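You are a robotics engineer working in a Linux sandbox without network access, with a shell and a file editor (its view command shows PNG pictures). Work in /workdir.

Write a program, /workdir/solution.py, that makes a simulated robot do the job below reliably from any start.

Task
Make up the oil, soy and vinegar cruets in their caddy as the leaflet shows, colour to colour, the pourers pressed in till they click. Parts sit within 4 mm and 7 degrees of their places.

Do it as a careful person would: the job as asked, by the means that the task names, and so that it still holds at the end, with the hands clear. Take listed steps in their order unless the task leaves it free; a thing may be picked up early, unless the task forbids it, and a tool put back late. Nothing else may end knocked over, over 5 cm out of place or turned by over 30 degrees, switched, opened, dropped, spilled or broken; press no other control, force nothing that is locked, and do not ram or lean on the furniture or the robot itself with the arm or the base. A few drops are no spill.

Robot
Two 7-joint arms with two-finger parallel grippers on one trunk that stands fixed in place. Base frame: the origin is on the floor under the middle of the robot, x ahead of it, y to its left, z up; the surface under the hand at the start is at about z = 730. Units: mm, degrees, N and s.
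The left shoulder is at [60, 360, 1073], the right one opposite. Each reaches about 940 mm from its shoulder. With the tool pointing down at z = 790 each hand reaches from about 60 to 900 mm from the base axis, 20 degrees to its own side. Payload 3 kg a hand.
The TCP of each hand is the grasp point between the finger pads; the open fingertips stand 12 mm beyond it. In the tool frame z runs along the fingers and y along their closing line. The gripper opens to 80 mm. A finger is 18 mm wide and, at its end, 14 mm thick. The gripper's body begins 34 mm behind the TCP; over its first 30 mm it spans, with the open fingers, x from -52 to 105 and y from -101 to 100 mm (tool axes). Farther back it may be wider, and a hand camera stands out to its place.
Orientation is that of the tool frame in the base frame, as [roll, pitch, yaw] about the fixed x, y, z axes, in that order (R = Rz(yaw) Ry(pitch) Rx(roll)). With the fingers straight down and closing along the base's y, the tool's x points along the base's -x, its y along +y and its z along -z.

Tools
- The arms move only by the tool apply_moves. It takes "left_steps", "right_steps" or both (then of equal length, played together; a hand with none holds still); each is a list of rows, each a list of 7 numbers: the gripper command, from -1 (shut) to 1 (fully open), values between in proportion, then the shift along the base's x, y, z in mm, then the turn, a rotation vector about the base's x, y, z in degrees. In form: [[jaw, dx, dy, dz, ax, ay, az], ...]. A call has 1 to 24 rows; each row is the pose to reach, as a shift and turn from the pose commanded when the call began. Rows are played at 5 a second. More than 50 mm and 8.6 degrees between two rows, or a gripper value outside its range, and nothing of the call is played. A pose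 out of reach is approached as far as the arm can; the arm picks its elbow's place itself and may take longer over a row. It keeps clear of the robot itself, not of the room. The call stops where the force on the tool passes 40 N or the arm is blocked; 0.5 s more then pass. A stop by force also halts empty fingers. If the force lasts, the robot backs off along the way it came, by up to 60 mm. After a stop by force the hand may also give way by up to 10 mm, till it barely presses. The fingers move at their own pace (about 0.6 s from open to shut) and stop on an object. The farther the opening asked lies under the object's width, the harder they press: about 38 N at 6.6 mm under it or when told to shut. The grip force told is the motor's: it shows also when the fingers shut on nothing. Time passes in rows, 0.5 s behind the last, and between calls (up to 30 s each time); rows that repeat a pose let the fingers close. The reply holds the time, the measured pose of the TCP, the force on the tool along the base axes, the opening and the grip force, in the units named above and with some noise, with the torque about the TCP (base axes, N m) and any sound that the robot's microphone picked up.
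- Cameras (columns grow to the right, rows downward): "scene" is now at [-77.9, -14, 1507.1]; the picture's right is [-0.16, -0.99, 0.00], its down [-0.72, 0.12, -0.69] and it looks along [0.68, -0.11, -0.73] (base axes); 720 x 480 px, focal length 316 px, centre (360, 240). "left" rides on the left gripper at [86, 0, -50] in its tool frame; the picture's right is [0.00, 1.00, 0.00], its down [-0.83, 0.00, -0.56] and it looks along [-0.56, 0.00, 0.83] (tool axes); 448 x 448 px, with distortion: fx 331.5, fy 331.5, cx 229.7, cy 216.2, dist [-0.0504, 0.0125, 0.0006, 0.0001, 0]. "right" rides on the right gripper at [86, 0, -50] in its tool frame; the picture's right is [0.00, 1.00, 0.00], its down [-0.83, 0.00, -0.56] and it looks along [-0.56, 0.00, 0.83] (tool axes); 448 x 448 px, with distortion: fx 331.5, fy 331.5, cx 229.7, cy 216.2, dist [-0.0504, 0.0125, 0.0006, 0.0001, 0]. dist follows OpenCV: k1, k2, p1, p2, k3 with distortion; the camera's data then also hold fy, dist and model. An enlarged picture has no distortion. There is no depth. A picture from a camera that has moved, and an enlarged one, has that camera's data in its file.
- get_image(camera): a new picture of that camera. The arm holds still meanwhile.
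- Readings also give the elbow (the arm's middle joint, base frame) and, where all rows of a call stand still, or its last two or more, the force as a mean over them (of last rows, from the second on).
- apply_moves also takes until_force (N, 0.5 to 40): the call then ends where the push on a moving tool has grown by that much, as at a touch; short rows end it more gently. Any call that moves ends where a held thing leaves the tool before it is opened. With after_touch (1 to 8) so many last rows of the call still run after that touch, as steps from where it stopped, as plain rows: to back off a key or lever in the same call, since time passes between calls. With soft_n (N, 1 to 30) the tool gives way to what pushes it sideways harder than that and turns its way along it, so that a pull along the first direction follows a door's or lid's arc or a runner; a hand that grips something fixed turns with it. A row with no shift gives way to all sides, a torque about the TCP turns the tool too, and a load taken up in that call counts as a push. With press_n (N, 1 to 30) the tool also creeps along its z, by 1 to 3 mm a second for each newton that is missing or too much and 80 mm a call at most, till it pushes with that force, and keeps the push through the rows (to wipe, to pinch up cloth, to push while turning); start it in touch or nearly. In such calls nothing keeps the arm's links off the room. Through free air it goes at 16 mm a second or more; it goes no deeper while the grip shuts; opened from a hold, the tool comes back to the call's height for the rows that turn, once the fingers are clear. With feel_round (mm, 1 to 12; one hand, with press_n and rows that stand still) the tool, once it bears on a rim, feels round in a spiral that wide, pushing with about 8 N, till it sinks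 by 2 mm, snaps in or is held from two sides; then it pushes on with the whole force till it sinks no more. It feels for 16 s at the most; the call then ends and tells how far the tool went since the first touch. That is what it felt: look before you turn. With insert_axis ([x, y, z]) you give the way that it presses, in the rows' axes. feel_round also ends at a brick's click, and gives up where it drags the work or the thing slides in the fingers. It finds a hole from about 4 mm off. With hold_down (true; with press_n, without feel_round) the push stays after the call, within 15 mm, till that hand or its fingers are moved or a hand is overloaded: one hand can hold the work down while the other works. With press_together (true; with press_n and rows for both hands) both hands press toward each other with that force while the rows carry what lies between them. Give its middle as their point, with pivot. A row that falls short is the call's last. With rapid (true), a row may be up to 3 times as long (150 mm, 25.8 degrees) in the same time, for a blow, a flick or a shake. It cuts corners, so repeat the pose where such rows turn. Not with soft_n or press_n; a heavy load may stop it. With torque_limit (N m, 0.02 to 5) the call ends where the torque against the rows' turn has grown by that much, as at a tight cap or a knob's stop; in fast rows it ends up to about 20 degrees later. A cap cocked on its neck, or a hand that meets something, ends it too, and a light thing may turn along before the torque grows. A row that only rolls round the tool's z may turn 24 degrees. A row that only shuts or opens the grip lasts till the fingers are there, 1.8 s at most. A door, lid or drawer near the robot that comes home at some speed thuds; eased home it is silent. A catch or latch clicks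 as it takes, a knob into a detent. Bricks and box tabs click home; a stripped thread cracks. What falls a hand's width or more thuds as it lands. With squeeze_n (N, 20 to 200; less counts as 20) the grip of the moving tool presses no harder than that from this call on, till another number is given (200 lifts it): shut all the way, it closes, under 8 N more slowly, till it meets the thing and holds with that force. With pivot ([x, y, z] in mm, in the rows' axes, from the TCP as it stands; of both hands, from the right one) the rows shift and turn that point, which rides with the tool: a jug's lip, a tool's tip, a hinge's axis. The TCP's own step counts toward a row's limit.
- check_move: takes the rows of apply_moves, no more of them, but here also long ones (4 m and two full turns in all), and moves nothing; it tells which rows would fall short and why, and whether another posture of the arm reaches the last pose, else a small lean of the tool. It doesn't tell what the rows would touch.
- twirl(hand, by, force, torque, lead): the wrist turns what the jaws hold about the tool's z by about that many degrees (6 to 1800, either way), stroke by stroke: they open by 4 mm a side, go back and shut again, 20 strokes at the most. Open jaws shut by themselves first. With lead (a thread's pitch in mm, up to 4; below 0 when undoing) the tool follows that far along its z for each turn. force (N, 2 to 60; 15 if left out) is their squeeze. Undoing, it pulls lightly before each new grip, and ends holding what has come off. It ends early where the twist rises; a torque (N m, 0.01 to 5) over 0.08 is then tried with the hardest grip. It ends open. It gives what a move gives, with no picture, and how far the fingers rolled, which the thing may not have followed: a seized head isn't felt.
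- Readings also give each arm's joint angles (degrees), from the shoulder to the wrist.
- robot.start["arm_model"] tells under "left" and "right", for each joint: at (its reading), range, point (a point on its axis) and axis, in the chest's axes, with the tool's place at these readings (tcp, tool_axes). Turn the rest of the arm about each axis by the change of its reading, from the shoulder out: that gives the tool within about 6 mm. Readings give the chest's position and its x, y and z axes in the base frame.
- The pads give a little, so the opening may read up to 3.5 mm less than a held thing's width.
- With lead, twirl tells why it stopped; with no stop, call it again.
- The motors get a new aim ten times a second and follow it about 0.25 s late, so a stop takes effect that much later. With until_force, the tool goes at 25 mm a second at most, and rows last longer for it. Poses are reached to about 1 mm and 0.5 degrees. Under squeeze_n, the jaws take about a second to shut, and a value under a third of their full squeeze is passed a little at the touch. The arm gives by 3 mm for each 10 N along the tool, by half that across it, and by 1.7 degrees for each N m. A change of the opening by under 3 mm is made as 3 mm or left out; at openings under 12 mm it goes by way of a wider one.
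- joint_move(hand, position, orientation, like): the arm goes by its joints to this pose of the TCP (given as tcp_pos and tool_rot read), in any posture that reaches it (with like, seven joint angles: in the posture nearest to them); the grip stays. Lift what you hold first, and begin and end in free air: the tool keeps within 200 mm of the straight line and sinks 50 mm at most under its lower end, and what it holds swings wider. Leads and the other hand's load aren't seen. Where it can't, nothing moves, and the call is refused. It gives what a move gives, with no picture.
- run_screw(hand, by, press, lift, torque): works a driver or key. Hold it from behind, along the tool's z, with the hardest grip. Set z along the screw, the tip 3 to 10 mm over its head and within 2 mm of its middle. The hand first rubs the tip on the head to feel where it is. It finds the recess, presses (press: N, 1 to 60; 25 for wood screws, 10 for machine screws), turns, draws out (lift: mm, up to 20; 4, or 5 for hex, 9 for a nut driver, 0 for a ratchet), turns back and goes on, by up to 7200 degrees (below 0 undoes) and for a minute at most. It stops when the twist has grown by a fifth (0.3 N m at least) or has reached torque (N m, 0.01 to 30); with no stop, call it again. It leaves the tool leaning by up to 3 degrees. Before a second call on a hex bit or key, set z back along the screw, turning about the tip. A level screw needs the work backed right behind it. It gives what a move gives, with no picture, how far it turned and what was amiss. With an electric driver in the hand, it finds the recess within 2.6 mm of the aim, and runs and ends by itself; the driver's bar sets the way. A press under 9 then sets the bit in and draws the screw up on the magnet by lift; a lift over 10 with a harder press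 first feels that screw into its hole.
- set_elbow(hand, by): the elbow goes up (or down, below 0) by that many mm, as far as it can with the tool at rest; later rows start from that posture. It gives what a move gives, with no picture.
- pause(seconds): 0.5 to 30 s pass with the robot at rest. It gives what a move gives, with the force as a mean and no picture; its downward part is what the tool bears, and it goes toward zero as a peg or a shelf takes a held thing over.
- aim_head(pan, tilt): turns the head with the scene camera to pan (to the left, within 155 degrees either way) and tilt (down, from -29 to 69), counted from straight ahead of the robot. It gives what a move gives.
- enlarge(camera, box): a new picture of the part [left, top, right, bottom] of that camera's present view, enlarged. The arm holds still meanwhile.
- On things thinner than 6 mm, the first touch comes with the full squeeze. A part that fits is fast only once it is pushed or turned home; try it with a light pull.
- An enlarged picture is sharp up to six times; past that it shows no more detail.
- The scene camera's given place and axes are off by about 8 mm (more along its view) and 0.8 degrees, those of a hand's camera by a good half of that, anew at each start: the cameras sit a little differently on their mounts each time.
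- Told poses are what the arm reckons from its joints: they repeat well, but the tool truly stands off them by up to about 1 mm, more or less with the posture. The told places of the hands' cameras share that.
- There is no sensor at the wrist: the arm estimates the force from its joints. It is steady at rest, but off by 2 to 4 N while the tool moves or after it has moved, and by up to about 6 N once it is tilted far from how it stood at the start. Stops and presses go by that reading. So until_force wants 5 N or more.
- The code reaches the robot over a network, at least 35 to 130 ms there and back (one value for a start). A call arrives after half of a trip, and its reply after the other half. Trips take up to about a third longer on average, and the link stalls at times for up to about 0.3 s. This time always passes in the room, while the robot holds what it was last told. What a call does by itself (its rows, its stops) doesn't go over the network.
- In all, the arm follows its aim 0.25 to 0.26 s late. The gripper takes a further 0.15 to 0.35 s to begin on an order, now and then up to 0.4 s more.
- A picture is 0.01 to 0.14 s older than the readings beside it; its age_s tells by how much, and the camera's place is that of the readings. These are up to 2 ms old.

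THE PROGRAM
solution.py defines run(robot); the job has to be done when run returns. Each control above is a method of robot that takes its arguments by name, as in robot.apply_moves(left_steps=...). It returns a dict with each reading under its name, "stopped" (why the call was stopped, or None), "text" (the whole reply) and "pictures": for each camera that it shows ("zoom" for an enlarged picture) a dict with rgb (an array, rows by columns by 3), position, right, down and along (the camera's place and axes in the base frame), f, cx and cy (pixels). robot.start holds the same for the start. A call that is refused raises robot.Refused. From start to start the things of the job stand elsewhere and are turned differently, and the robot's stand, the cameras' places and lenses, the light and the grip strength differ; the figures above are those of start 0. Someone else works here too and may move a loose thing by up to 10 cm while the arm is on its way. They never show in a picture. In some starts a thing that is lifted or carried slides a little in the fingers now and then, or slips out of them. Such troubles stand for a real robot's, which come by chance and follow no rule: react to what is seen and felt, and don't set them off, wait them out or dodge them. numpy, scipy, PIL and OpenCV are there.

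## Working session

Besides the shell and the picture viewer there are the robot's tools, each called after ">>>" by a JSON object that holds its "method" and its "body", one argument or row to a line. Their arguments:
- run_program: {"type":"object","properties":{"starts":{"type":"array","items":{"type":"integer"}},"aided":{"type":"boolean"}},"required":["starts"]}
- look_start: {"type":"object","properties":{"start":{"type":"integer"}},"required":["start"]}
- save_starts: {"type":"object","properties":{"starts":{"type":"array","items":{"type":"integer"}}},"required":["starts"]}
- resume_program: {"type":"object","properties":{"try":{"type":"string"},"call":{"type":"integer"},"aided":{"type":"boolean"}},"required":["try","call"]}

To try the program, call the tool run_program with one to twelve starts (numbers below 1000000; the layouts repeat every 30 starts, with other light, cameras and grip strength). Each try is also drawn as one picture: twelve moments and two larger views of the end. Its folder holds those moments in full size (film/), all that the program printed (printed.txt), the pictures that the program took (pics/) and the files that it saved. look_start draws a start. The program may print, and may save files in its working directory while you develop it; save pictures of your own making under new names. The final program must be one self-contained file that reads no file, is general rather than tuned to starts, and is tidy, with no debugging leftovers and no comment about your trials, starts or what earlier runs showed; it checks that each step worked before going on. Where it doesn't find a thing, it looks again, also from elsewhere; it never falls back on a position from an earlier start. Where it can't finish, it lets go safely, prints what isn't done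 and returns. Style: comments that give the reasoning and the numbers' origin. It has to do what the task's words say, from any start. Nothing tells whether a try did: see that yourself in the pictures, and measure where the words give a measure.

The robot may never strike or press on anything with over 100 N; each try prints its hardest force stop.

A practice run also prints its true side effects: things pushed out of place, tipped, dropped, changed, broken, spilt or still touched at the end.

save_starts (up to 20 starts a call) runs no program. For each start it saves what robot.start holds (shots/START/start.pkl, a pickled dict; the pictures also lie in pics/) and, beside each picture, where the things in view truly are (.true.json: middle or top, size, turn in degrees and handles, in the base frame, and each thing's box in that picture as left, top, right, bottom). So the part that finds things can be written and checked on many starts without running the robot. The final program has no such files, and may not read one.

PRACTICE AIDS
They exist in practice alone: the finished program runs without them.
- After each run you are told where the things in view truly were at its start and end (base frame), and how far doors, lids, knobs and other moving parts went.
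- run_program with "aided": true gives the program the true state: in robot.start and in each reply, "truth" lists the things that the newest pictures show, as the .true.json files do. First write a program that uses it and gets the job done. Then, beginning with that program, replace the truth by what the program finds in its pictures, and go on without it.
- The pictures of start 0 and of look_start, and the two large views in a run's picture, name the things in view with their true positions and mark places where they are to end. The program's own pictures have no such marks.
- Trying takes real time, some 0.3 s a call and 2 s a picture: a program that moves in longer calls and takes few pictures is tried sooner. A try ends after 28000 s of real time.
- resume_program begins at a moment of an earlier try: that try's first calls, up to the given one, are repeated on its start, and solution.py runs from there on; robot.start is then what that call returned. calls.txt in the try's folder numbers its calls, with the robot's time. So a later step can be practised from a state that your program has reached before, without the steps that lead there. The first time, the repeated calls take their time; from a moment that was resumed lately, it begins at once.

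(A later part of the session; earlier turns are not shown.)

```bash
cd /workdir; cat dev/src/h_job.py
```

```text
# ---------------------------------------------------------------- knowing where things are

STEPS = list(product((CRUET, RING, POURER, CAP), COLOURS))    # the leaflet's steps 2 to 5, in their order
# What a shape goes onto, and heights of its foot on that: where it first meets it, below which it
# has surely gone in, where the fingers let it go, and where it ends.
Seat = namedtuple('Seat', 'host rim inside release home')
SEATS = {CRUET: Seat(WELL, 40, 17, 14, 14), RING: Seat(CRUET, 140, 137.5, 135.5, 120),
         POURER: Seat(CRUET, 140, 129, 123, 123), CAP: Seat(POURER, 64, 60.5, 57.5, 38)}
# The score from which a find is believed; look-alikes reach about 0.1 less. A label's edges are soft.
BELIEVED = {CRUET: 0.40, RING: 0.55, POURER: 0.52, CAP: 0.55}


def paint_of(shape, colour):
    return 'black' if shape is CAP else colour


def seated(seen, part):
    """Whether a part is seen well within the 4 mm and 7 degrees that the task allows it."""
    return np.linalg.norm(seen.middle - part.middle) < 3 and seen.tilt < 5


def level_wells(wells):
    return [staying(Thing(WELL, None, [*well.foot[:2], BOARD_TOP]), 0.1, lean=0.1) for well in wells]


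class Survey(Bench):

    def allowed(self, point):
        x, y, _ = self.axes @ (point - self.origin)
        return -480 < x < 350 and abs(y) < 640 and self.leaflet.distance(point) > 3

    def missing(self):
        held = [hand.held for hand in self.hands if hand.held]
        return (Counter((shape, paint_of(shape, colour)) for shape, colour in STEPS) -
                Counter((part.shape, part.colour) for part in (*self.parts, *self.placed.values(), *held)))

    def gone(self, part, views):
        """Whether the views show the part's place well, and not the part."""
        scores, exposure = match(part, views, grid(span(3, 1.5), span(3, 1.5), [0]), self.things(part))
        return exposure > 0.7 and scores.max() * (exposure + 0.5) / exposure < 0.7 * BELIEVED[part.shape]

    def update(self, views):
        """Strikes out the loose parts that are gone from their places, and looks for all that are missing."""
        for part in [part for part in self.parts if self.gone(part, views)]:
            print(f'  DBG gone {part} {part.middle}')
            self.parts.remove(part)
        for shape in (RING, POURER, CRUET, CAP):    # the surest first: what is found explains its patches
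            for (wanted, colour), count in self.missing().items():
                if wanted is shape:
                    for score, part in search(shape, colour, views, self.things(), self.allowed)[:count]:
                        print(f'  DBG found {part} {score:.2f} {part.middle.round()} tilt {part.tilt:.0f}')
                        if score > BELIEVED[shape]:
                            self.parts.append(self.refined(part, views, (4, 2))[1])

    def refined(self, part, views, reaches):
        """The share of the part's outline that the views bear out, and the part as they show it."""
        options, others = [], self.things(part)
        # Which end is which is not told by the painted band of a lying cruet or cap.
        for option in [part.moved()] + [flipped(part)] * bool(part.shape in (CAP, CRUET) and part.tilt > 45):
            share = fit([option], views, reaches, others)[0]
            if option.shape is RING and option.tilt > 90:
                option = flipped(option)
            for level in (TABLE, BOARD_TOP):    # what stands, stands square
                if option.tilt < 9 and abs(option.foot[2] - level) < 2.5:
                    option.foot, option.axis = np.r_[option.middle[:2], level], UP
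                    share = fit([option], views, reaches[-1:], others, [staying(option, 0.05, lean=0.03)])[0]
            options.append((share, option))
        if len(options) > 1: print('  DBG flip', [(round(float(s), 2), round(closeness(o, views, others), 3), o.axis.round(2)) for s, o in options])
        if len(options) > 1 and part.shape is CAP:
            return max(options, key=lambda option: closeness(option[1], views, others))
        return max(options, key=lambda option: option[0])

    def find_wells(self, views):
        wells = []
        for colour in COLOURS:
            found = search(WELL, colour, views, [], lambda p: 400 < p[0] < 1000 and abs(p[1]) < 600, (BOARD_TOP,))
            if not found or found[0][0] < 0.3:
                raise Setback(f'the {colour} well is not to be seen')
            wells.append(found[0][1])
        if any(abs(np.linalg.norm(a.foot - b.foot) - 88) > 15 for a, b in zip(wells, wells[1:])):
            raise Setback('the wells do not stand in a row')
        return wells

    def set_out(self, shift):
        """Finds the caddy, the board, the leaflet and the parts, and calibrates the cameras on the way."""
        views = self.sweep(shift)
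        for hand in self.hands:
            balance(hand.mount, views)
        self.wells = self.find_wells(views)
        for hand in self.hands:
            own = [view for view in views if view.mount is hand.mount]
            fit(self.wells, own, (8, 4, 2), (), level_wells(self.wells), hand.mount)
        row = self.wells[0].foot - self.wells[2].foot
        board = find_board(views, np.r_[self.wells[1].foot[:2], np.degrees(np.arctan2(-row[0], row[1]))])
        self.lay_out(board, find_leaflet(views, board))
        self.blocks.append(Block(self.origin, self.axes, (-400, -640, 0), (360, 640, 885)))    # cruets may be anywhere
        for hand in self.hands:
            fit(self.wells, self.tour(hand), (8, 4, 2, 1), (), level_wells(self.wells), hand.mount, 0.5)
        board = find_board(views, board)
        leaflet = find_leaflet(views, board)
        print('DBG board', board, 'leaflet', leaflet - board, 'wells', *[w.foot for w in self.wells])
        self.lay_out(board, leaflet)
        self.update(views)

    def look_at(self, part):
        """Goes to two lookouts with a free sight of the part. Gives the whole pictures and enlarged ones."""
        hand = min(self.hands, key=lambda hand: np.linalg.norm(hand.arm.shoulder - part.middle))
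        options = grid(span(150, 15) - 30 * hand.arm.side, (-20, 0, 20), (210, 270, 340))
        poses, fine = self.lookouts(hand, part.middle, options)
        eyes = poses[:, :3] + tool_of(poses) @ hand.mount.eye
        sights = unit(part.middle - eyes)
        hidden = gaps(np.linspace(eyes, part.middle, 30, axis=1), 0.0, self.things(part) + [self.leaflet]).min(1)
        costs = (np.where(fine, 0, np.inf) + abs(options[:, 0]) / 60 + abs(options[:, 1]) / 30 + options[:, 2] / 100 +
                 np.maximum(min(part.size, FAR) - hidden, 0) / 5)
        if part.shape is CRUET or part.tilt > 45:    # ends and labels are best seen from the side
            costs += 12 * np.maximum(abs(sights @ part.axis) - (0.75 if part.shape is CRUET else 0.4), 0)
        wide, close = [], []
        for _ in range(2):
            if not np.isfinite(costs.min()):
                raise Setback(f'no camera gets a view of the {part}')
            self.travel(hand, poses[costs.argmin()])
            wide.append(hand.look())
            close.append(hand.zoom(part.middle, part.size + 15))
            costs += np.maximum(35 - angle(sights, sights[costs.argmin()]), 0) / 5
        return wide, close

    def inspect(self, part):
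        """Looks at a loose part closely. Gives it as it lies now, which may be elsewhere."""
        for _ in range(3):
            wide, close = self.look_at(part)
            self.parts.remove(part)
            share, seen = self.refined(part, close, (4, 2, 0.8))
            print(f'  DBG inspect {part} {share:.2f} {seen.middle} {seen.axis} moved {seen.middle - part.middle}')
            there = share > BELIEVED[part.shape] and np.linalg.norm(seen.middle - part.middle) < 15
            self.parts += [seen] * bool(there)
            self.update(wide)
            if there and seen in self.parts:
                return seen
            alike = [other for other in self.parts if (other.shape, other.colour) == (part.shape, part.colour)]
            if not alike:
                break
            part = min(alike, key=lambda other: np.linalg.norm(other.middle - part.middle))
        raise Setback(f'the {part} is not where it was seen')

    def hunt(self, part, attempt):
        """Looks for a missing part round the place where it was last, and then all over the table."""
        point = np.r_[part.middle[:2], BOARD_TOP]
        hand = min(self.hands, key=lambda hand: np.linalg.norm(hand.arm.shoulder - point))
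        yaws = np.array([-60, 0, 60, 130]) * -hand.arm.side + 20 * (attempt % 3)
        poses, fine = self.lookouts(hand, point, grid(yaws, [15], [380]))
        views = []
        for pose in poses[fine]:
            self.travel(hand, pose)
            views.append(hand.look())
        self.update(views)
        if self.missing()[part.shape, part.colour]:
            self.update(views + self.sweep(40 * (attempt % 3 - 1)))


# ---------------------------------------------------------------- the job

class Job(Survey):

    def __init__(self, robot):
        super().__init__(robot)
        self.last_seen = {}       # by shape and colour
        self.laid = Counter()     # how often such a part has been laid down
        self.doubtful = set()     # steps whose parts were let go, but not yet seen in their places

    def host(self, step):
        shape, colour = step
        return self.wells[COLOURS.index(colour)] if shape is CRUET else self.placed[SEATS[shape].host, colour]

    def on_host(self, step, host, height):
        return Thing(step[0], paint_of(*step), host.at(height), host.axis)

    def seat_goal(self, step, most):
        """Just short of where the fingers let go: the one inside a ring is meant to come down on the cruet."""
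        return Goal(self.on_host(step, self.host(step), SEATS[step[0]].release + 2), 0, 10, most)

    def spots(self, part):
        """Goals on the free table before the board, in reach of both hands, at which to stand or lay the part."""
        shape, standing, lying = part.shape, [], []
        again = 7 * (1 + self.laid[shape, part.colour])    # what is laid down has to be taken once more
        for x, y in grid((-235, -285), span(320, 80)):
            foot = np.array([self.origin[0] + x, y, TABLE])
            room = min(thing.distance(foot + 15 * UP) for thing in self.things(part))
            if room < 60 or not all(375 < np.linalg.norm((foot - hand.arm.shoulder)[:2]) < 765 for hand in self.hands):
                continue
            way = (np.linalg.norm(foot - part.middle) + np.linalg.norm(foot - self.wells[1].foot)) / 500
            standing.append(Goal(Thing(shape, part.colour, foot), way, 60, 82))
            # Not with its upper end toward the robot: to stand it up from there, the wrist would have to be straight.
            for yaw in (90, 270, 45, 315, 0) if shape is not RING and room > 90 else ():
                thing = Thing(shape, part.colour, foot + shape.radius * UP - heading(yaw) * shape.length / 2, heading(yaw))
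                lying.append(Goal(thing, way + again + (yaw % 180 != 90), 45, 82))
        return standing + sorted(lying, key=lambda goal: goal.cost)[:20]

    def pick(self, part, plan):
        hand = plan.hand
        hand.opening = plan.opening
        top = max(part.foot[2], part.at(part.shape.length)[2]) + part.shape.radius * np.sin(np.radians(part.tilt))
        rise = max(top + 28 - plan.pose[2], 30)    # the fingertips wait some 15 mm over its top
        self.travel(hand, shifted(plan.pose, rise * UP))
        # This last look tells whether it is still there, and takes out the error of this very posture.
        seen, view = part.moved(), hand.zoom_on(part)
        share = fit([seen], [view], (3, 1.5), self.things(part), [staying(part, 0.1, 1.0, 0.3)], slack=0.02)[0]
        print(f'  DBG hover {share:.2f} {seen.middle - part.middle}')
        if share < BELIEVED[part.shape] - 0.1 or np.linalg.norm(seen.middle - part.middle) > 3.5:
            raise Setback(f'the {part} is not under the fingers')
        pose = shifted(plan.pose, seen.middle - part.middle)
        hand.move(shifted(pose, (rise - 8) * UP))
        if hand.feel(pose, step=4):
            print('  DBG down stop', hand.tcp - pose[:3])
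            if hand.tcp[2] > pose[2] + 2.5:
                raise Setback(f'the fingers met something on their way down to the {part}')
            hand.rise(1)
        hand.grasp = plan
        if plan.grip.shut:
            hand.pinch(plan.grip.shut)
        else:
            hand.grip(0)
        print('  DBG width', hand.width, hand.squeeze, plan.grip.width)
        if not hand.holding() or hand.width > plan.grip.width + 2.5:
            width = hand.width
            hand.grip(plan.opening)
            raise Setback(f'the fingers shut to {width:.0f} mm, which is not the {part}')
        hand.hold(Thing(part.shape, part.colour, plan.held.foot, plan.held.axis).moved(pose[:3], tool_of(pose)))
        hand.held.foot[1], hand.held.axis[1] = plan.grip.side, 0    # the pads have set it straight
        self.parts.remove(part)
        hand.rise(25)

    def gauge(self, hand):
        """Measures how the load sits in the fingers now, since it may have slid."""
        load, view = hand.load, hand.zoom_on(hand.load, 14)
        view.held = []
        closing, side = hand.tool[:, 1], hand.grasp.grip.side
        between = [(closing, height, hand.tcp @ closing + side, 0.3) for height in (0, load.shape.length)]
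        options, sideways = [], np.cross(closing, load.axis)
        for along, aside, degrees in ((0, 0, 0), (-5, 0, 0), (-10, 0, 0), (5, 0, 0), (0, 5, 0), (0, -5, 0),
                                      *product((0, -6), (0,), (10, -10, 22, -22))):
            seen = load.moved(-hand.tcp).moved(hand.tcp + along * load.axis + aside * sideways, turn(degrees * closing))
            share = fit([seen], [view], (3, 1.5, 0.7), (), [between + staying(seen, 1, 1, 3)], slack=0.02)[0]
            slide = np.linalg.norm(seen.at([0, load.shape.length]) - load.at([0, load.shape.length]), axis=1).max()
            options.append((share - 0.01 * min(slide, 10), seen))    # of equally good fits, the least slide
        share, seen = max(options, key=lambda option: option[0])
        score, exposure = match(seen, [view], np.zeros((1, 3)))
        print(f'  DBG gauge {share:.2f} score {score[0] * (exposure + .5) / max(exposure, .01):.2f} exp {exposure:.2f} {(seen.middle - load.middle) @ hand.tool} {angle(seen.axis, load.axis):.1f}')
        if exposure > 0.3:
            hand.hold(seen)

    def release(self, hand, part):
        """Opens the fingers and lifts them over the part's top."""
        hand.held = None
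        hand.grip(hand.grasp.release)
        hand.rise(max(part.at(part.shape.length)[2] + 35 - hand.tcp[2], 35))

    def carry(self, hand, goals, height):
        """Brings the load to that height over the best of the goals, and gives that goal."""
        options = places(hand.grasp, hand.held, goals, self.blocks + self.things())
        if not options:
            raise Setback(f'the {hand.held} cannot be put down as it is held')
        chosen = self.travel(hand, *(shifted(pose, height * UP) for _, _, pose in options))
        self.gauge(hand)
        return options[chosen][1]

    def put(self, hand, goals):
        """Stands or lays the load on the table."""
        goal = self.carry(hand, goals, 20)
        pose = nearest_pose(hand, goal)
        hand.move(shifted(pose, 10 * UP))
        stopped = hand.feel(shifted(pose, -1.2 * UP))
        print('  DBG put', goal.foot, goal.axis, pose, bool(stopped), hand.tcp - pose[:3])
        self.parts.append(goal)
        self.laid[goal.shape, goal.colour] += goal.tilt > 45
        self.release(hand, goal)

    def aim(self, hand, step):
        """The step's host as this hand's camera sees it from here: camera and fingers share the posture's error."""
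        host = self.host(step)
        mark = Thing(MOUTH, host.colour, host.at(132)) if host.shape is CRUET else host
        seen, view = mark.moved(), hand.zoom(mark.at([mark.shape.length / 3, mark.shape.length]), mark.shape.radius + 10)
        share = fit([seen], [view], (4, 2, 0.8), self.things(host), [staying(mark, 0.1, 2.0, 0.1)], slack=0.02)[0]
        shift = seen.at(mark.shape.length) - mark.at(mark.shape.length)
        print(f'  DBG aim {share:.2f} {shift}')
        if share < 0.3 or np.linalg.norm(shift) > 6:
            raise Setback(f'the {host} is not where it was')
        return host.moved(shift * [1, 1, 0])

    def insert(self, hand, step):
        """Lowers the load into its seat. Where it meets the rim, it tries again a little to one side."""
        shape, seat = step[0], SEATS[step[0]]
        self.carry(hand, [self.seat_goal(step, 21)], seat.rim - seat.release + 26)    # the camera sees under the load
        host = self.aim(hand, step)
        # One camera judges depth less well than breadth, so the tries go along the tool's x first.
        for offset in ((0, 0), (1, 0), (-1, 0), (0, 0.9), (0, -0.9), (2, 0), (-2, 0)):
            goal = self.on_host(step, host, seat.release).moved(hand.tool[:, :2] @ offset * [1, 1, 0])
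            pose = nearest_pose(hand, goal)
            if tilt_of(pose) > 24:
                raise Setback(f'the {goal} has turned in the fingers')
            over = shifted(pose, (seat.rim - seat.release + 4) * UP)
            hand.move(over)
            hand.sounds.clear()
            stopped = hand.feel(shifted(pose, -(0 if shape is CAP else 1.5) * UP), step=1.5)
            if shape is CAP:    # the light grip lets it slide before the arm feels anything
                self.gauge(hand)
            height = hand.load.foot[2] - host.foot[2]
            print(f'  DBG in {offset} {bool(stopped)} height {height:.1f} off {(hand.load.foot - host.foot) @ hand.tool}')
            if height < seat.inside:
                return host
            hand.move(over, step=5)
            if shape is not CAP:
                self.gauge(hand)
        raise Setback(f'the {goal} does not go in')

    def press(self, hand, home, done):
        """Pushes straight down, harder each time, until done(). A push fit takes up to about 25 N."""
        for force in (14, 22, 30, 34):
            if done():
                break
            # The arm gives up to 6 mm to 10 N, so the aim lies far past home.
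            hand.feel(np.r_[hand.sent[:2], home - 22, hand.sent[3:]], force, 1.0)
            print(f'  DBG press {force} {hand.tcp[2] - home:.1f} {hand.sounds[-1]}')
        return done()

    def tamp(self, hand, part, there):
        """Pushes a part from there to its place with the shut fingertips, which are 12 mm beyond the TCP."""
        top, home = there.at(part.shape.length), part.at(part.shape.length)[2] + 12
        hand.grip(0)
        self.travel(hand, *(np.r_[top + 19 * UP, 0, 0, yaw] for yaw in (hand.pose[5], hand.arm.bearing(top))))
        hand.sounds.clear()
        self.press(hand, home, lambda: hand.clicked() or hand.tcp[2] < home + (1.2 if part.shape is CAP else -1))
        hand.rise(30)

    def fit_in(self, hand, step):
        """Seats the load, lets go and checks the result."""
        shape, seat = step[0], SEATS[step[0]]
        host = self.insert(hand, step)
        part, there = self.on_host(step, host, seat.home), hand.load
        clicked = shape is not POURER or self.press(hand, hand.tcp[2] + part.foot[2] - there.foot[2], hand.clicked)
        self.placed[step] = part
        self.doubtful.add(step)
        self.release(hand, there)
        if shape is CAP or not clicked:
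            self.tamp(hand, part, there)
        seen, view = part.moved(), hand.zoom_on(part, 14)
        share = fit([seen], [view], (4, 2, 1), self.things(part), [staying(part, 3, 0.3, 2)], slack=0.02)[0]
        print(f'  DBG after {share:.2f} {seen.middle - part.middle} tilt {seen.tilt:.1f}')
        if share > BELIEVED[shape] - 0.1 and seated(seen, part):
            self.doubtful.remove(step)

    def verify(self, step):
        """Looks at a placed part from two sides. One that stands proud is pushed home;
        one that hangs askew or is gone counts as loose again."""
        shape, seat, part, host = step[0], SEATS[step[0]], self.placed[step], self.host(step)
        wide, close = self.look_at(part)
        guesses = [self.on_host(step, host, height) for height in np.arange(seat.home, seat.rim + 1, 5)]
        if shape is RING:    # caught on the mouth: some 40 degrees askew, its middle 7 mm to the low side
            for yaw in range(0, 360, 45):
                axis = unit(UP + 0.8 * heading(yaw))
                guesses.append(Thing(RING, part.colour, host.at(139) + 7 * heading(yaw) - 6 * axis, axis))
        others = self.things(part)
        shares = [fit([guess], close, (4, 2, 0.8), others)[0] for guess in guesses]
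        seen = guesses[int(np.argmax(shares + 0.05 * np.array([seated(guess, part) for guess in guesses])))]
        print(f'  DBG verify {part} {np.round(shares, 2)} {seen.middle - part.middle} tilt {seen.tilt:.1f}')
        there = max(shares) > BELIEVED[shape] - 0.1
        if there and seated(seen, part):
            self.doubtful.discard(step)
        elif there and shape in (POURER, CAP) and seen.tilt < 10:
            self.tamp(min(self.hands, key=lambda hand: np.linalg.norm(hand.arm.shoulder - part.middle)), part, seen)
        else:
            self.doubtful.discard(step)
            self.last_seen[shape, part.colour] = self.placed.pop(step)
            self.parts += [seen] * bool(there)
            self.update(wide)
            raise Setback(f'the {part} does not sit in its place')

    def plan(self, part, step, solids):
        """The next move of a part, as a plan and the goals on the table. There are none if it can go
        to the step's seat at once; else it is stood up, or laid where it then can be."""
        grasps = picks(self.hands, part, solids)
        if step:
            undistorted = [plan for plan in grasps if part.shape is not RING or plan.grip.side]
            plan = best_plan(undistorted, [self.seat_goal(step, 21 if part.shape is CRUET else 5)], solids)
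            if plan:
                return plan, []
        goals = self.spots(part)
        plan = best_plan(grasps, goals, solids)
        if part.shape in (POURER, CAP) and part.tilt > 45 and (not plan or plan.cost > 16):
            for skew in (15, -15, 30, -30, 45, -45):
                plan = best_plan(picks(self.hands, part, solids, skew), [g for g in goals if g.thing.tilt], solids, plan)
        return plan, goals

    def shift(self, part, step=None):
        """Looks at a part and makes its next move."""
        for hand in self.hands:
            if abs(hand.joints[2]) > 50:
                self.park(hand)
        self.last_seen[part.shape, part.colour] = part
        part = self.inspect(part)
        plan, goals = self.plan(part, step, self.blocks + self.things(part))
        if not plan:
            raise Setback(f'there is no way to take the {part}')
        print(f'DBG {part}: {"seat" if not goals else "move"} {plan.hand.side} cost {plan.cost:.1f} {tuple(plan.grip)} {plan.opening:.1f} lean {angle(plan.held.axis, -UP):.0f} {plan.pose}')
        try:
            self.pick(part, plan)
            if goals:
                self.put(plan.hand, goals)
            else:
                self.fit_in(plan.hand, step)
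        except Setback:
            plan.hand.failures.append(plan.pose)
            raise

    def advance(self, step, attempt):
        shape, colour = step[0], paint_of(*step)
        parts = [part for part in self.parts if (part.shape, part.colour) == (shape, colour)]
        if step in self.doubtful:
            self.verify(step)
        elif parts:
            parts.sort(key=lambda part: part.tilt + np.linalg.norm(part.middle - self.host(step).middle) / 20)
            self.shift(parts[attempt // 5 % len(parts)], step)    # the caps are alike: another may be easier
        else:
            self.hunt(self.last_seen.get((shape, colour), Thing(shape, colour, self.wells[1].foot)), attempt)

    def recover(self):
        """After a setback: the hands come up, and what they hold is put down on the table."""
        for hand in self.hands:
            if hand.lost:
                self.last_seen[hand.lost.shape, hand.lost.colour], hand.lost = hand.lost, None
            if hand.tcp[2] < 1000:
                hand.rise(45)
            if hand.held:
                load = hand.load
                goals = self.spots(load)
                # Failing a proper way to stand or lay it, it is lowered as it is till it or the fingers touch.
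                lowest = min(load.at([0, load.shape.length])[:, 2]) - load.shape.radius * np.sin(np.radians(load.tilt))
                as_it_is = [Goal(load.moved(np.r_[(goal.thing.foot - load.middle)[:2], TABLE + drop - lowest]),
                                 goal.cost + 15 + drop, 60, 90) for goal in goals[:6] for drop in (0, 6, 14)]
                self.put(hand, goals + as_it_is)

    def attempt(self, action, *arguments):
        try:
            action(*arguments)
            return True
        except Setback as setback:
            print('Setback:', setback)
        for _ in range(3):
            try:
                self.recover()
                break
            except Setback as setback:
                print('Setback:', setback)
        return False

    def fetch_early(self):
        """Parts that the finished cruets would put out of reach are first brought to the front."""
        stack = [Thing(shape, None, well.at(height)) for well in self.wells
                 for shape, height in ((CRUET, 14), (POURER, 137), (CAP, 175))]
        for part in [part for part in self.parts if part.middle[0] > self.wells[1].foot[0]]:
            if part in self.parts and part.shape is not CRUET:
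                later = self.plan(part, None, self.blocks + self.pins + stack)[0]
                now = later if later and later.cost < 8 else self.plan(part, None, self.blocks + self.pins)[0]
                print('DBG early', part, part.middle, now and round(now.cost, 1), later and round(later.cost, 1))
                if now and (not later or later.cost > now.cost + 5):
                    self.attempt(self.shift, part)

    def work(self):
        if not any(self.attempt(self.set_out, shift) for shift in (0, 50, -50)):
            return
        self.fetch_early()
        tries = Counter()
        while True:
            todo = [(shape, colour) for shape, colour in STEPS if (shape, colour) not in self.placed.keys() - self.doubtful]
            # A cruet's parts go on in their order: a ring would not pass over the pourer.
            todo = [step for step in todo if step == next(s for s in todo if s[1] == step[1]) and tries[step] < 9]
            if not todo or any(hand.held for hand in self.hands):
                break
            step = min((step for step in todo if step[0] is todo[0][0]), key=lambda step: tries[step] // 4)
            self.attempt(self.advance, step, tries[step])
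            tries[step] += 1


def run(robot):
    np.set_printoptions(precision=2, suppress=True, linewidth=160)
    job = Job(robot)
    job.work()
    for hand in job.hands:
        job.attempt(job.park, hand)
    for shape, colour in STEPS:
        if (shape, colour) not in job.placed.keys() - job.doubtful:
            print(f'Not done: the {shape.name} of the {colour} set is not in its place.')
```

```bash
cd /workdir; cat dev/src/e_hand.py dev/src/f_bench.py dev/src/g_plan.py
```

```text
# ---------------------------------------------------------------- a hand

class Setback(Exception):
    """A step did not go as planned; the text says what was seen or felt."""


class Hand:
    def __init__(self, robot, side):
        self.robot, self.side, self.arm = robot, side, Arm(side, robot.start)
        self.sounds = []
        self.note(robot.start, 0.0)
        self.pose = self.arm.pose(self.tcp, self.tool)
        self.sent = self.pose        # the pose last commanded, from which the next rows count
        self.mount = Mount(robot.start['pictures'][side], self.tcp, self.tool)
        self.opening = 80.0          # as last asked for
        self.held = None             # the thing between the fingers, in the tool frame
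        self.grasp = None            # the plan by which it was taken
        self.lost = None             # where a thing was when it slipped out
        self.failures = []           # poses of grasps that led to a setback
        self.rest = np.array([500, 560 * self.arm.side, 1070, 0, 0, 0.0])    # clear of the other arm's work

    def call(self, control, **arguments):
        try:
            return getattr(self.robot, control)(**arguments)
        except self.robot.Refused as refusal:
            raise Setback(f'{control} was refused: {refusal}') from None

    def note(self, reply, near_yaw):
        self.tcp, rotation, self.joints = (np.array(reply[f'{self.side}_{key}'], float)
                                           for key in ('tcp_pos', 'tool_rot', 'joint angles'))
        self.width, self.squeeze = (float(reply[f'{self.side}_{key}']) for key in ('width', 'grip_force'))
        self.tool = Rotation.from_euler('xyz', rotation, degrees=True).as_matrix()
        self.pose = pose_of(self.tcp, self.tool, near_yaw)
        self.sounds.append(str(reply.get('heard')))

    @property
    def load(self):
        """The held thing where it is in the room."""
        return self.held and self.held.moved(self.tcp, self.tool)

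    def clicked(self):
        return any('snap' in sound or 'click' in sound for sound in self.sounds)

    def hold(self, thing):
        self.held = thing.moved(-self.tcp).moved(rotation=self.tool.T)

    def play(self, poses, **options):
        """Plays the poses as rows, in as many calls as they take. Gives the reason for a stop, or None."""
        for first in range(0, len(poses), 24):
            part = np.array(poses[first:first + 24])
            rows = np.c_[np.full(len(part), self.opening / 40 - 1), part[:, :3] - self.sent[:3],
                         turn_of(tool_of(part) @ tool_of(self.sent).T)]
            reply = self.call('apply_moves', **{f'{self.side}_steps': rows.tolist()}, **options)
            self.note(reply, (self.pose[5] + part[-1, 5]) / 2)
            # A stop ends the command where the hand is. Else the hand scatters round the command by 0.3 mm,
            # or is held off it by what it presses on; leaning a little on the reading keeps errors from adding up.
            pressing = 'until_force' in options
            if reply['stopped'] or not pressing and abs(self.pose - part[-1]).max() > 3:
                self.sent = self.pose
            else:
                self.sent = part[-1] + (0 if pressing else 0.3) * (self.pose - part[-1])
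            if self.held and not self.holding():
                self.lost, self.held = self.load, None
                raise Setback(f'the {self.lost} has slipped out of the fingers')
            if reply['stopped']:
                return reply['stopped']
        return None

    def holding(self):
        """Fingers that are told to shut do so when empty; a light grip shows only in its force (0.2 N if empty)."""
        grip = self.grasp.grip
        return self.squeeze > 0.7 if grip.shut else self.width > grip.width - 5

    def move(self, *poses, step=40):
        """Through free air; the last row is repeated so that the arm has settled for a picture."""
        stopped = self.play([*line([self.sent, *poses], step, 6), poses[-1]])
        if stopped or np.linalg.norm(self.tcp - poses[-1][:3]) > 5:
            raise Setback(f'the {self.side} hand did not get where it was sent ({stopped})')

    def rise(self, height):
        self.move(shifted(self.pose, height * UP), step=10)

    def feel(self, pose, force=7, step=2.0):
        """Slowly toward the pose until the push has grown by force; its reading wanders by up to 4 N."""
        return self.play(line([self.sent, pose], step, 2), until_force=force)

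    def grip(self, opening):
        self.opening = float(np.clip(opening, 0, 80))
        self.play([self.sent] * 2)

    def pinch(self, opening):
        """A grip of 3 to 7 N on a soft thing. The jaws miss an opening by up to 1.3 mm and make no small
        corrections, so they open and try again."""
        self.grip(opening)
        for _ in range(4):
            if 3 <= self.squeeze <= 7:
                break
            opening += 0.4 * np.sign(self.squeeze - 5)
            self.grip(opening + 7)
            self.grip(opening)

    def unwind(self):
        """Back to the posture of the start. The elbow wanders on long ways, and takes the arm's reach with it."""
        angles = Rotation.from_matrix(self.tool).as_euler('xyz', degrees=True)
        self.note(self.call('joint_move', hand=self.side, position=self.tcp.tolist(), orientation=angles.tolist(),
                            like=self.arm.zero.tolist()), self.pose[5])
        self.sent = self.pose

    def view(self, picture=None):
        return View(self.mount, self.tcp, self.tool, self.width, self.load, picture)

    def look(self):
        return self.view(self.call('get_image', camera=self.side)['pictures'][self.side])

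    def zoom(self, points, margin):
        """An enlarged picture of the points with margin mm round them."""
        view, points = self.view(), np.reshape(points, (-1, 3))
        pixels = view.project(points)
        side = np.ptp(pixels, axis=0).max() + 2 * margin / view.scale(points.mean(0))
        side = int(np.clip(side, view.size[0] / 6, view.size[0]))    # it is sharp up to six times
        left, top = np.clip((pixels.min(0) + pixels.max(0) - side) / 2, 0, view.size - side).astype(int).tolist()
        reply = self.call('enlarge', camera=self.side, box=[left, top, left + side, top + side])
        return self.view(reply['pictures']['zoom'])

    def zoom_on(self, thing, margin=8):
        return self.zoom(thing.at([0, thing.shape.length]), thing.shape.radius + margin)

    def aimed(self, point, yaw, pitch, distance):
        """Poses from which the camera faces the point; a pitch over 0 makes it look more steeply down."""
        poses = np.c_[np.zeros((len(yaw), 3)), heading(yaw + 90)[:, :2] * pitch[:, None], yaw]
        ahead = self.mount.eye + np.outer(distance, self.mount.axes[2])
        poses[:, :3] = point - np.einsum('nij,nj->ni', tool_of(poses), ahead)
        return poses

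    def postures(self, poses):
        """The postures in which the arm would arrive at each pose, and the degrees left to a joint's stop."""
        postures, spare = self.arm.follow(self.joints, np.vstack([
            np.linspace(self.pose, shifted(poses, 60 * UP), 8)[1:], poses[None]]))
        return postures[-1], spare


# ---------------------------------------------------------------- the table and the ways over it

def staying(thing, level=None, sideways=None, lean=None):
    """Priors for fit(): the thing's middle keeps its height and its place to so many mm, its axis to so many
    degrees. An outline has hundreds of points, so it takes a small figure to hold out against it."""
    half, priors = thing.shape.length / 2, []
    for way, spread in zip(np.eye(3), (sideways, sideways, level)):
        if spread:
            priors.append((way, half, thing.middle @ way, spread))
    if lean:    # points far out on the axis fix its direction and little else
        priors += [(way, half + 5000, thing.at(half + 5000) @ way, 5000 * np.radians(lean)) for way in across(thing.axis)]
    return priors


class Bench:
    """What is known of the table, and the hands' free moves over it."""

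    def __init__(self, robot):
        self.hands = [Hand(robot, side) for side in ('left', 'right')]
        self.table = Block(np.zeros(3), np.eye(3), (200, -1500, 0), (1500, 1500, TABLE))
        self.blocks, self.wells, self.pins = [self.table], [], []
        self.parts, self.placed = [], {}    # the loose parts, and the seated ones by step

    def things(self, *apart):
        return [thing for thing in (*self.wells, *self.pins, *self.parts, *self.placed.values()) if thing not in apart]

    def lay_out(self, board, leaflet):
        """Sets the furniture from the (x, y, yaw) of the board and of the leaflet's foot."""
        self.origin, self.axes = np.r_[board[:2], 0], np.array([heading(board[2]), heading(board[2] + 90), UP])
        self.leaflet = Block(np.r_[leaflet[:2], TABLE], [np.cross(heading(leaflet[2] + 90), LEAFLET_LEAN),
                             heading(leaflet[2] + 90), LEAFLET_LEAN], (0, -212, 0), (150, 212, 300))
        row = unit(self.wells[0].foot - self.wells[2].foot)
        self.blocks = [
            self.table, self.leaflet,
            Block(self.origin, self.axes, (*-BOARD_HALF, TABLE), (*BOARD_HALF, BOARD_TOP)),
            Block(self.wells[1].foot, [np.cross(row, UP), row, UP], (-45, -135, 0), (45, 135, 10)),    # caddy
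            Block(self.origin, self.axes, (355, -1500, 0), (600, 1500, 2000)),                         # wall
            Block(self.origin, self.axes, (270, -1500, 990), (600, 1500, 1080)),                       # sill
            Block(self.origin, self.axes, (-500, -1500, 0), (600, -640, 860))]                         # side table
        self.pins = [Thing(shape, None, self.origin + [x, y, BOARD_TOP] @ self.axes)
                     for shape, x in ((SLEEVE, 20), (PEG, 115)) for y in (-190, -270, -350)]

    def route(self, hand, goal):
        """The corners of a way over to the pose, no higher than it takes to keep 20 mm from everything:
        what slips out on the way then has the shortest fall. None if there is no way."""
        arm, solids, options = hand.arm, self.blocks + self.things(), []
        for level, pulled_in in grid(np.arange(760, 1101, 34), (0, 1)):
            start, end = arm.raised(hand.pose, level), arm.raised(goal, level)
            # A wide turn may need the room, or the reach, that there is only at half an arm's length.
            halfway = [np.r_[arm.shoulder[:2] + 500 * heading(arm.bearing(pose))[:2], pose[2:]] for _, pose in (start, end)]
            corners = [*start, *(halfway if pulled_in else []), *end[::-1]]
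            up, over, down = (line(leg, 25, 8) for leg in ([hand.pose, start[0]], corners, [end[0], goal]))
            postures, spare = arm.follow(hand.joints, np.vstack([up, over, down])[:, None])
            if spare[0] < 1:
                continue
            over = np.vstack([up[-1], over])
            room = hand_gaps(arm, over, postures[len(up) - 1:-len(down), 0], hand.width, max(hand.width, hand.opening),
                             solids).min()
            if hand.held:
                shape = hand.held.shape
                balls = hand.held.at(np.linspace(0.4 * shape.radius, shape.length - 0.4 * shape.radius, 6))
                room = min(room, gaps(over[:, None, :3] + balls @ tool_of(over).transpose(0, 2, 1), shape.radius, solids).min())
            options.append((room, corners))
            if room >= 20:
                break
        room, corners = max(options, key=lambda option: option[0], default=(0, None))
        return corners if room > 2 else None

    def travel(self, hand, *goals):
        """Up, over and down to the first of the poses to which there is a way. Gives its index."""
        for other in self.hands:
            if other is not hand and goals[0] is not hand.rest and np.linalg.norm(other.tcp - other.rest[:3]) > 100:
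                self.park(other)
        for index, goal in enumerate(goals):
            corners = self.route(hand, goal)
            if corners:
                break
        else:
            raise Setback(f'there is no free way for the {hand.side} hand')
        # Upright legs are calls of their own, since the arm cuts the corners within a call.
        for leg in (corners[:1], corners[1:], [goal]):
            if abs(leg - hand.pose).max() > 1.5:
                hand.move(*leg)
        return index

    def park(self, hand):
        self.travel(hand, hand.rest)
        if abs(hand.joints[2]) > 30:    # the upper arm's roll
            hand.unwind()

    def lookouts(self, hand, point, options):
        """The poses for rows (yaw from the arm's bearing, pitch, distance), and which of them will do."""
        yaw, pitch, distance = np.array(options, float).T
        poses = hand.aimed(point, hand.arm.bearing(point) + yaw, pitch, distance)
        postures, spare = hand.postures(poses)
        room = hand_gaps(hand.arm, poses, postures, hand.width, hand.width, self.blocks + self.things()).min(1)
        return poses, (spare > 8) & (room > 22)

    def sweep(self, shift):
        """Pictures of the whole table from over 300 mm above it: a slanting row and a steep one."""
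        views = []
        for hand in self.hands:
            self.park(hand)
            for x, z, pitch, sides in ((450, 1090, 0, (600, 360, 120)), (650, 1060, 20, (120, 360, 600))):
                for y in sides:
                    self.travel(hand, np.array([x, y * hand.arm.side + shift, z, 0, pitch, 0.0]))
                    views.append(hand.look())
        return views

    def tour(self, hand):
        """Pictures of the wells from many sides and distances, which tell how the camera sits on its mount."""
        point = self.wells[1].at(35) + 40 * hand.arm.side * self.axes[1]
        options = [(-70, 0, 260), (-35, -20, 340), (0, 0, 230), (0, 22, 300), (35, -20, 280), (70, 0, 340),
                   (130, -10, 260)] * np.array([-hand.arm.side, 1, 1])
        poses, fine = self.lookouts(hand, point, options)
        views = []
        for pose in poses[fine]:
            self.travel(hand, pose)
            views.append(hand.zoom([well.at(35) for well in self.wells], 45))
        return views


# ---------------------------------------------------------------- choosing a grasp

# A way to take a shape: the height on it that faces the middle of the pads, the width between them, a cost,
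# the opening to ask for (0 is the full grip) and how far its axis passes beside the TCP.
Grip = namedtuple('Grip', 'height width cost shut side', defaults=(0, 0))
GRIPS = {
    CRUET: (Grip(132, 26.4, 0), Grip(135, 26.4, 0.5), Grip(62, 52, 1), Grip(45, 52, 1.5), Grip(22, 52, 3)),
    # Squeezed across, a ring goes oval and will not pass the neck. So one finger goes 7.5 mm into it; the pad,
    # 18 mm wide, bears on the bore 10.85 mm from the axis. The grip across serves only to fetch it.
    RING: (Grip(14.5, 9.6, 0, 0, 15.65), Grip(14.5, 9.6, 0, 0, -15.65), Grip(13.5, 40.9, 4, 28),
           Grip(17, 40.9, 4.5, 28)),
    POURER: (Grip(43, 8.8, 0), Grip(46, 8.8, 0.2), Grip(52, 8.8, 0.6), Grip(58, 8.8, 2),
             Grip(32, 32.7, 2), Grip(24, 32.7, 2), Grip(8, 18.4, 3), Grip(2, 18.4, 3.5)),
    # A cap gives 1 mm to 3 N; asked for 14.4 mm, the fingers hold it and it still takes the spout.
    CAP: (Grip(22, 17, 0, 14.4), Grip(25, 17, 0.4, 14.4), Grip(15, 17, 0.6, 14.4))}
LEANS = (0, 10, 20, 30, 45, 52, 57, 62, 70, 80, 90, 105, 120, 135, 165, 180)    # of the part, from the tool's axis
SPINS = np.arange(0, 360, 15)
TOUCH = 1.5    # the least gap that a plan may leave: the hand stands off its told pose by about 1 mm

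Goal = namedtuple('Goal', 'thing cost easy most')    # easy and most are tilts of the hand, see leaning()
Plan = namedtuple('Plan', 'cost hand grip held opening release pose')


@cache
def holds(shape, grip):
    """The ways the shape can sit in the fingers at that grip: each with a cost and the openings that clear it."""
    found = []
    for lean in sorted({sign * lean for lean in LEANS[:3 if grip.side else None] for sign in (-1, 1)}):
        axis = turn([0, -lean, 0]) @ -UP
        # A part that lies across the pads may pass nearer their tips, which keeps these off the table.
        for shallow in (0, 3.3, 6.6) if 45 <= abs(lean) <= 135 else (0,):
            foot = [0, grip.side, 2] + shallow * unit(UP - axis[2] * axis) - grip.height * axis
            held = Thing(shape, None, foot, axis)
            clear = [opening for opening in (grip.width + 2 * gap for gap in (TOUCH, 3.7, 8))
                     if held.distance(hand_points(opening, opening)).min() > 0.7]
            if clear[:2] == [grip.width + 2 * TOUCH, grip.width + 2 * 3.7]:
                found.append((held, (shallow / 6) ** 2, clear[1:]))
    return found


def poses_for(arm, held, thing, spins=SPINS, level=None):
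    """The poses that bring what is held (in the tool frame) to where the thing is. At spin 0 the fingers
    close along level, or else along a level line."""
    level = across(thing.axis)[0] if level is None else unit(level - level @ thing.axis * thing.axis)
    closing = turn(np.outer(spins, thing.axis)) @ level
    there = np.stack([np.broadcast_to(thing.axis, closing.shape), closing, np.cross(thing.axis, closing)], -1)
    own = unit([0, 1, 0] - held.axis[1] * held.axis)
    tools = there @ [held.axis, own, np.cross(held.axis, own)]
    return arm.pose(thing.foot - tools @ held.foot, tools)


def nearest_pose(hand, thing):
    """The pose that brings the hand's load to where the thing is with the least turn."""
    exact = poses_for(hand.arm, hand.held, thing, [0], hand.tool[:, 1])[0]
    return pose_of(exact[:3], tool_of(exact), hand.pose[5])


def rate(hand, poses, width, opening, solids):
    """What each pose costs in narrow gaps and strained joints; inf where it cannot be taken."""
    costs = np.full(len(poses), np.inf)
    lowest = poses[:, 2] + (tool_of(poses)[:, 2] @ hand_points(width, opening).T).min(1)
    fine = np.flatnonzero(lowest > TABLE + TOUCH)
    if len(fine):
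        postures, spare = hand.postures(poses[fine])
        fine, postures, spare = (values[spare > 8] for values in (fine, postures, spare))
    if len(fine):
        room = hand_gaps(hand.arm, poses[fine], postures, width, opening, solids)
        twist = abs(poses[fine, 5] - hand.arm.bearing(poses[fine])) + abs(hand.arm.bearing(poses[fine]))
        straight = np.maximum(25 - abs(postures[:, 5]), 0)    # a straight wrist spins at the least turn
        costs[fine] = np.where(room.min(1) < TOUCH, np.inf, (np.maximum(9 - room, 0) ** 2).sum(1) / 18 +
                               np.maximum(25 - spare, 0) / 10 + twist / 200 + straight / 15)
    for failure in hand.failures:
        costs += 1.5 * (abs(poses - failure).max(1) < 20)
    return costs


def leaning(poses, easy, most):
    """The cost of tilting the hand: 1 at easy degrees, inf beyond most, and more if one finger is the lower."""
    roll = abs(tool_of(poses.reshape(-1, 6))[:, 2, 1]).reshape(poses.shape[:-1])
    return np.where((tilt_of(poses) > most) | (roll > 0.4), np.inf, (tilt_of(poses) / easy) ** 2 + 4 * roll)


def places(plan, held, goals, solids, limit=np.inf):
    """The best (cost, thing, pose) at which to let go of what is held, the cheapest first."""
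    goals = [goal for goal in goals if goal.cost < limit]
    if not goals:
        return []
    poses = np.array([poses_for(plan.hand.arm, held, goal.thing) for goal in goals])
    costs = np.array([goal.cost + leaning(options, goal.easy, goal.most) for options, goal in zip(poses, goals)])
    fine = costs < limit
    if fine.any():
        costs[fine] += rate(plan.hand, poses[fine], plan.grip.width, plan.release, solids)
    ranking = zip(*np.unravel_index(np.argsort(costs, axis=None)[:24], costs.shape))
    return [(costs[best], goals[best[0]].thing, poses[best]) for best in ranking if costs[best] < limit]


def picks(hands, thing, solids, skew=0):
    """The grasps by which either hand can take the thing, the cheapest first. With a skew, the fingers
    come down that many degrees askew of a lying thing and turn it as they shut."""
    found = []
    for hand, grip in product(hands, GRIPS[thing.shape]):
        if thing.shape is CRUET and grip.height > 100 and thing.tilt > 30:
            continue    # its weight would swing it round in the fingers
        options, pivot = holds(thing.shape, grip), thing.at(grip.height)
        turned = thing.moved(-pivot).moved(pivot, turn(skew * UP))
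        poses = np.array([poses_for(hand.arm, held, turned) for held, _, _ in options])
        base = leaning(poses, 30, 53) + [[grip.cost + extra + abs(skew) / 10] for _, extra, _ in options]
        for opening in {opening for _, _, openings in options for opening in openings}:
            costs = base + [[1.5 * (opening < max(openings)) if opening in openings else np.inf]
                            for _, _, openings in options]
            fine, opening = np.isfinite(costs), opening + abs(skew) / 2
            if fine.any():
                costs[fine] += rate(hand, poses[fine], grip.width, opening, solids)
            if fine.any() and skew:
                costs[fine] += rate(hand, poses[fine], opening, opening, [thing]) / 4
            found += [Plan(row.min(), hand, grip, held, opening, max(openings), ways[row.argmin()])
                      for row, ways, (held, _, openings) in zip(costs, poses, options) if np.isfinite(row.min())]
    return sorted(found, key=lambda plan: plan.cost)


def best_plan(grasps, goals, solids, best=None):
    """The cheapest of the grasps from which the thing can be put at one of the goals, if it beats best."""
    tried = set()
    for plan in grasps:
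        limit = (best.cost if best else np.inf) - plan.cost
        if (plan.hand, plan.held) not in tried:
            tried.add((plan.hand, plan.held))
            for cost, _, _ in places(plan, plan.held, goals, solids, limit)[:1]:
                best = plan._replace(cost=plan.cost + cost)
    return best
```

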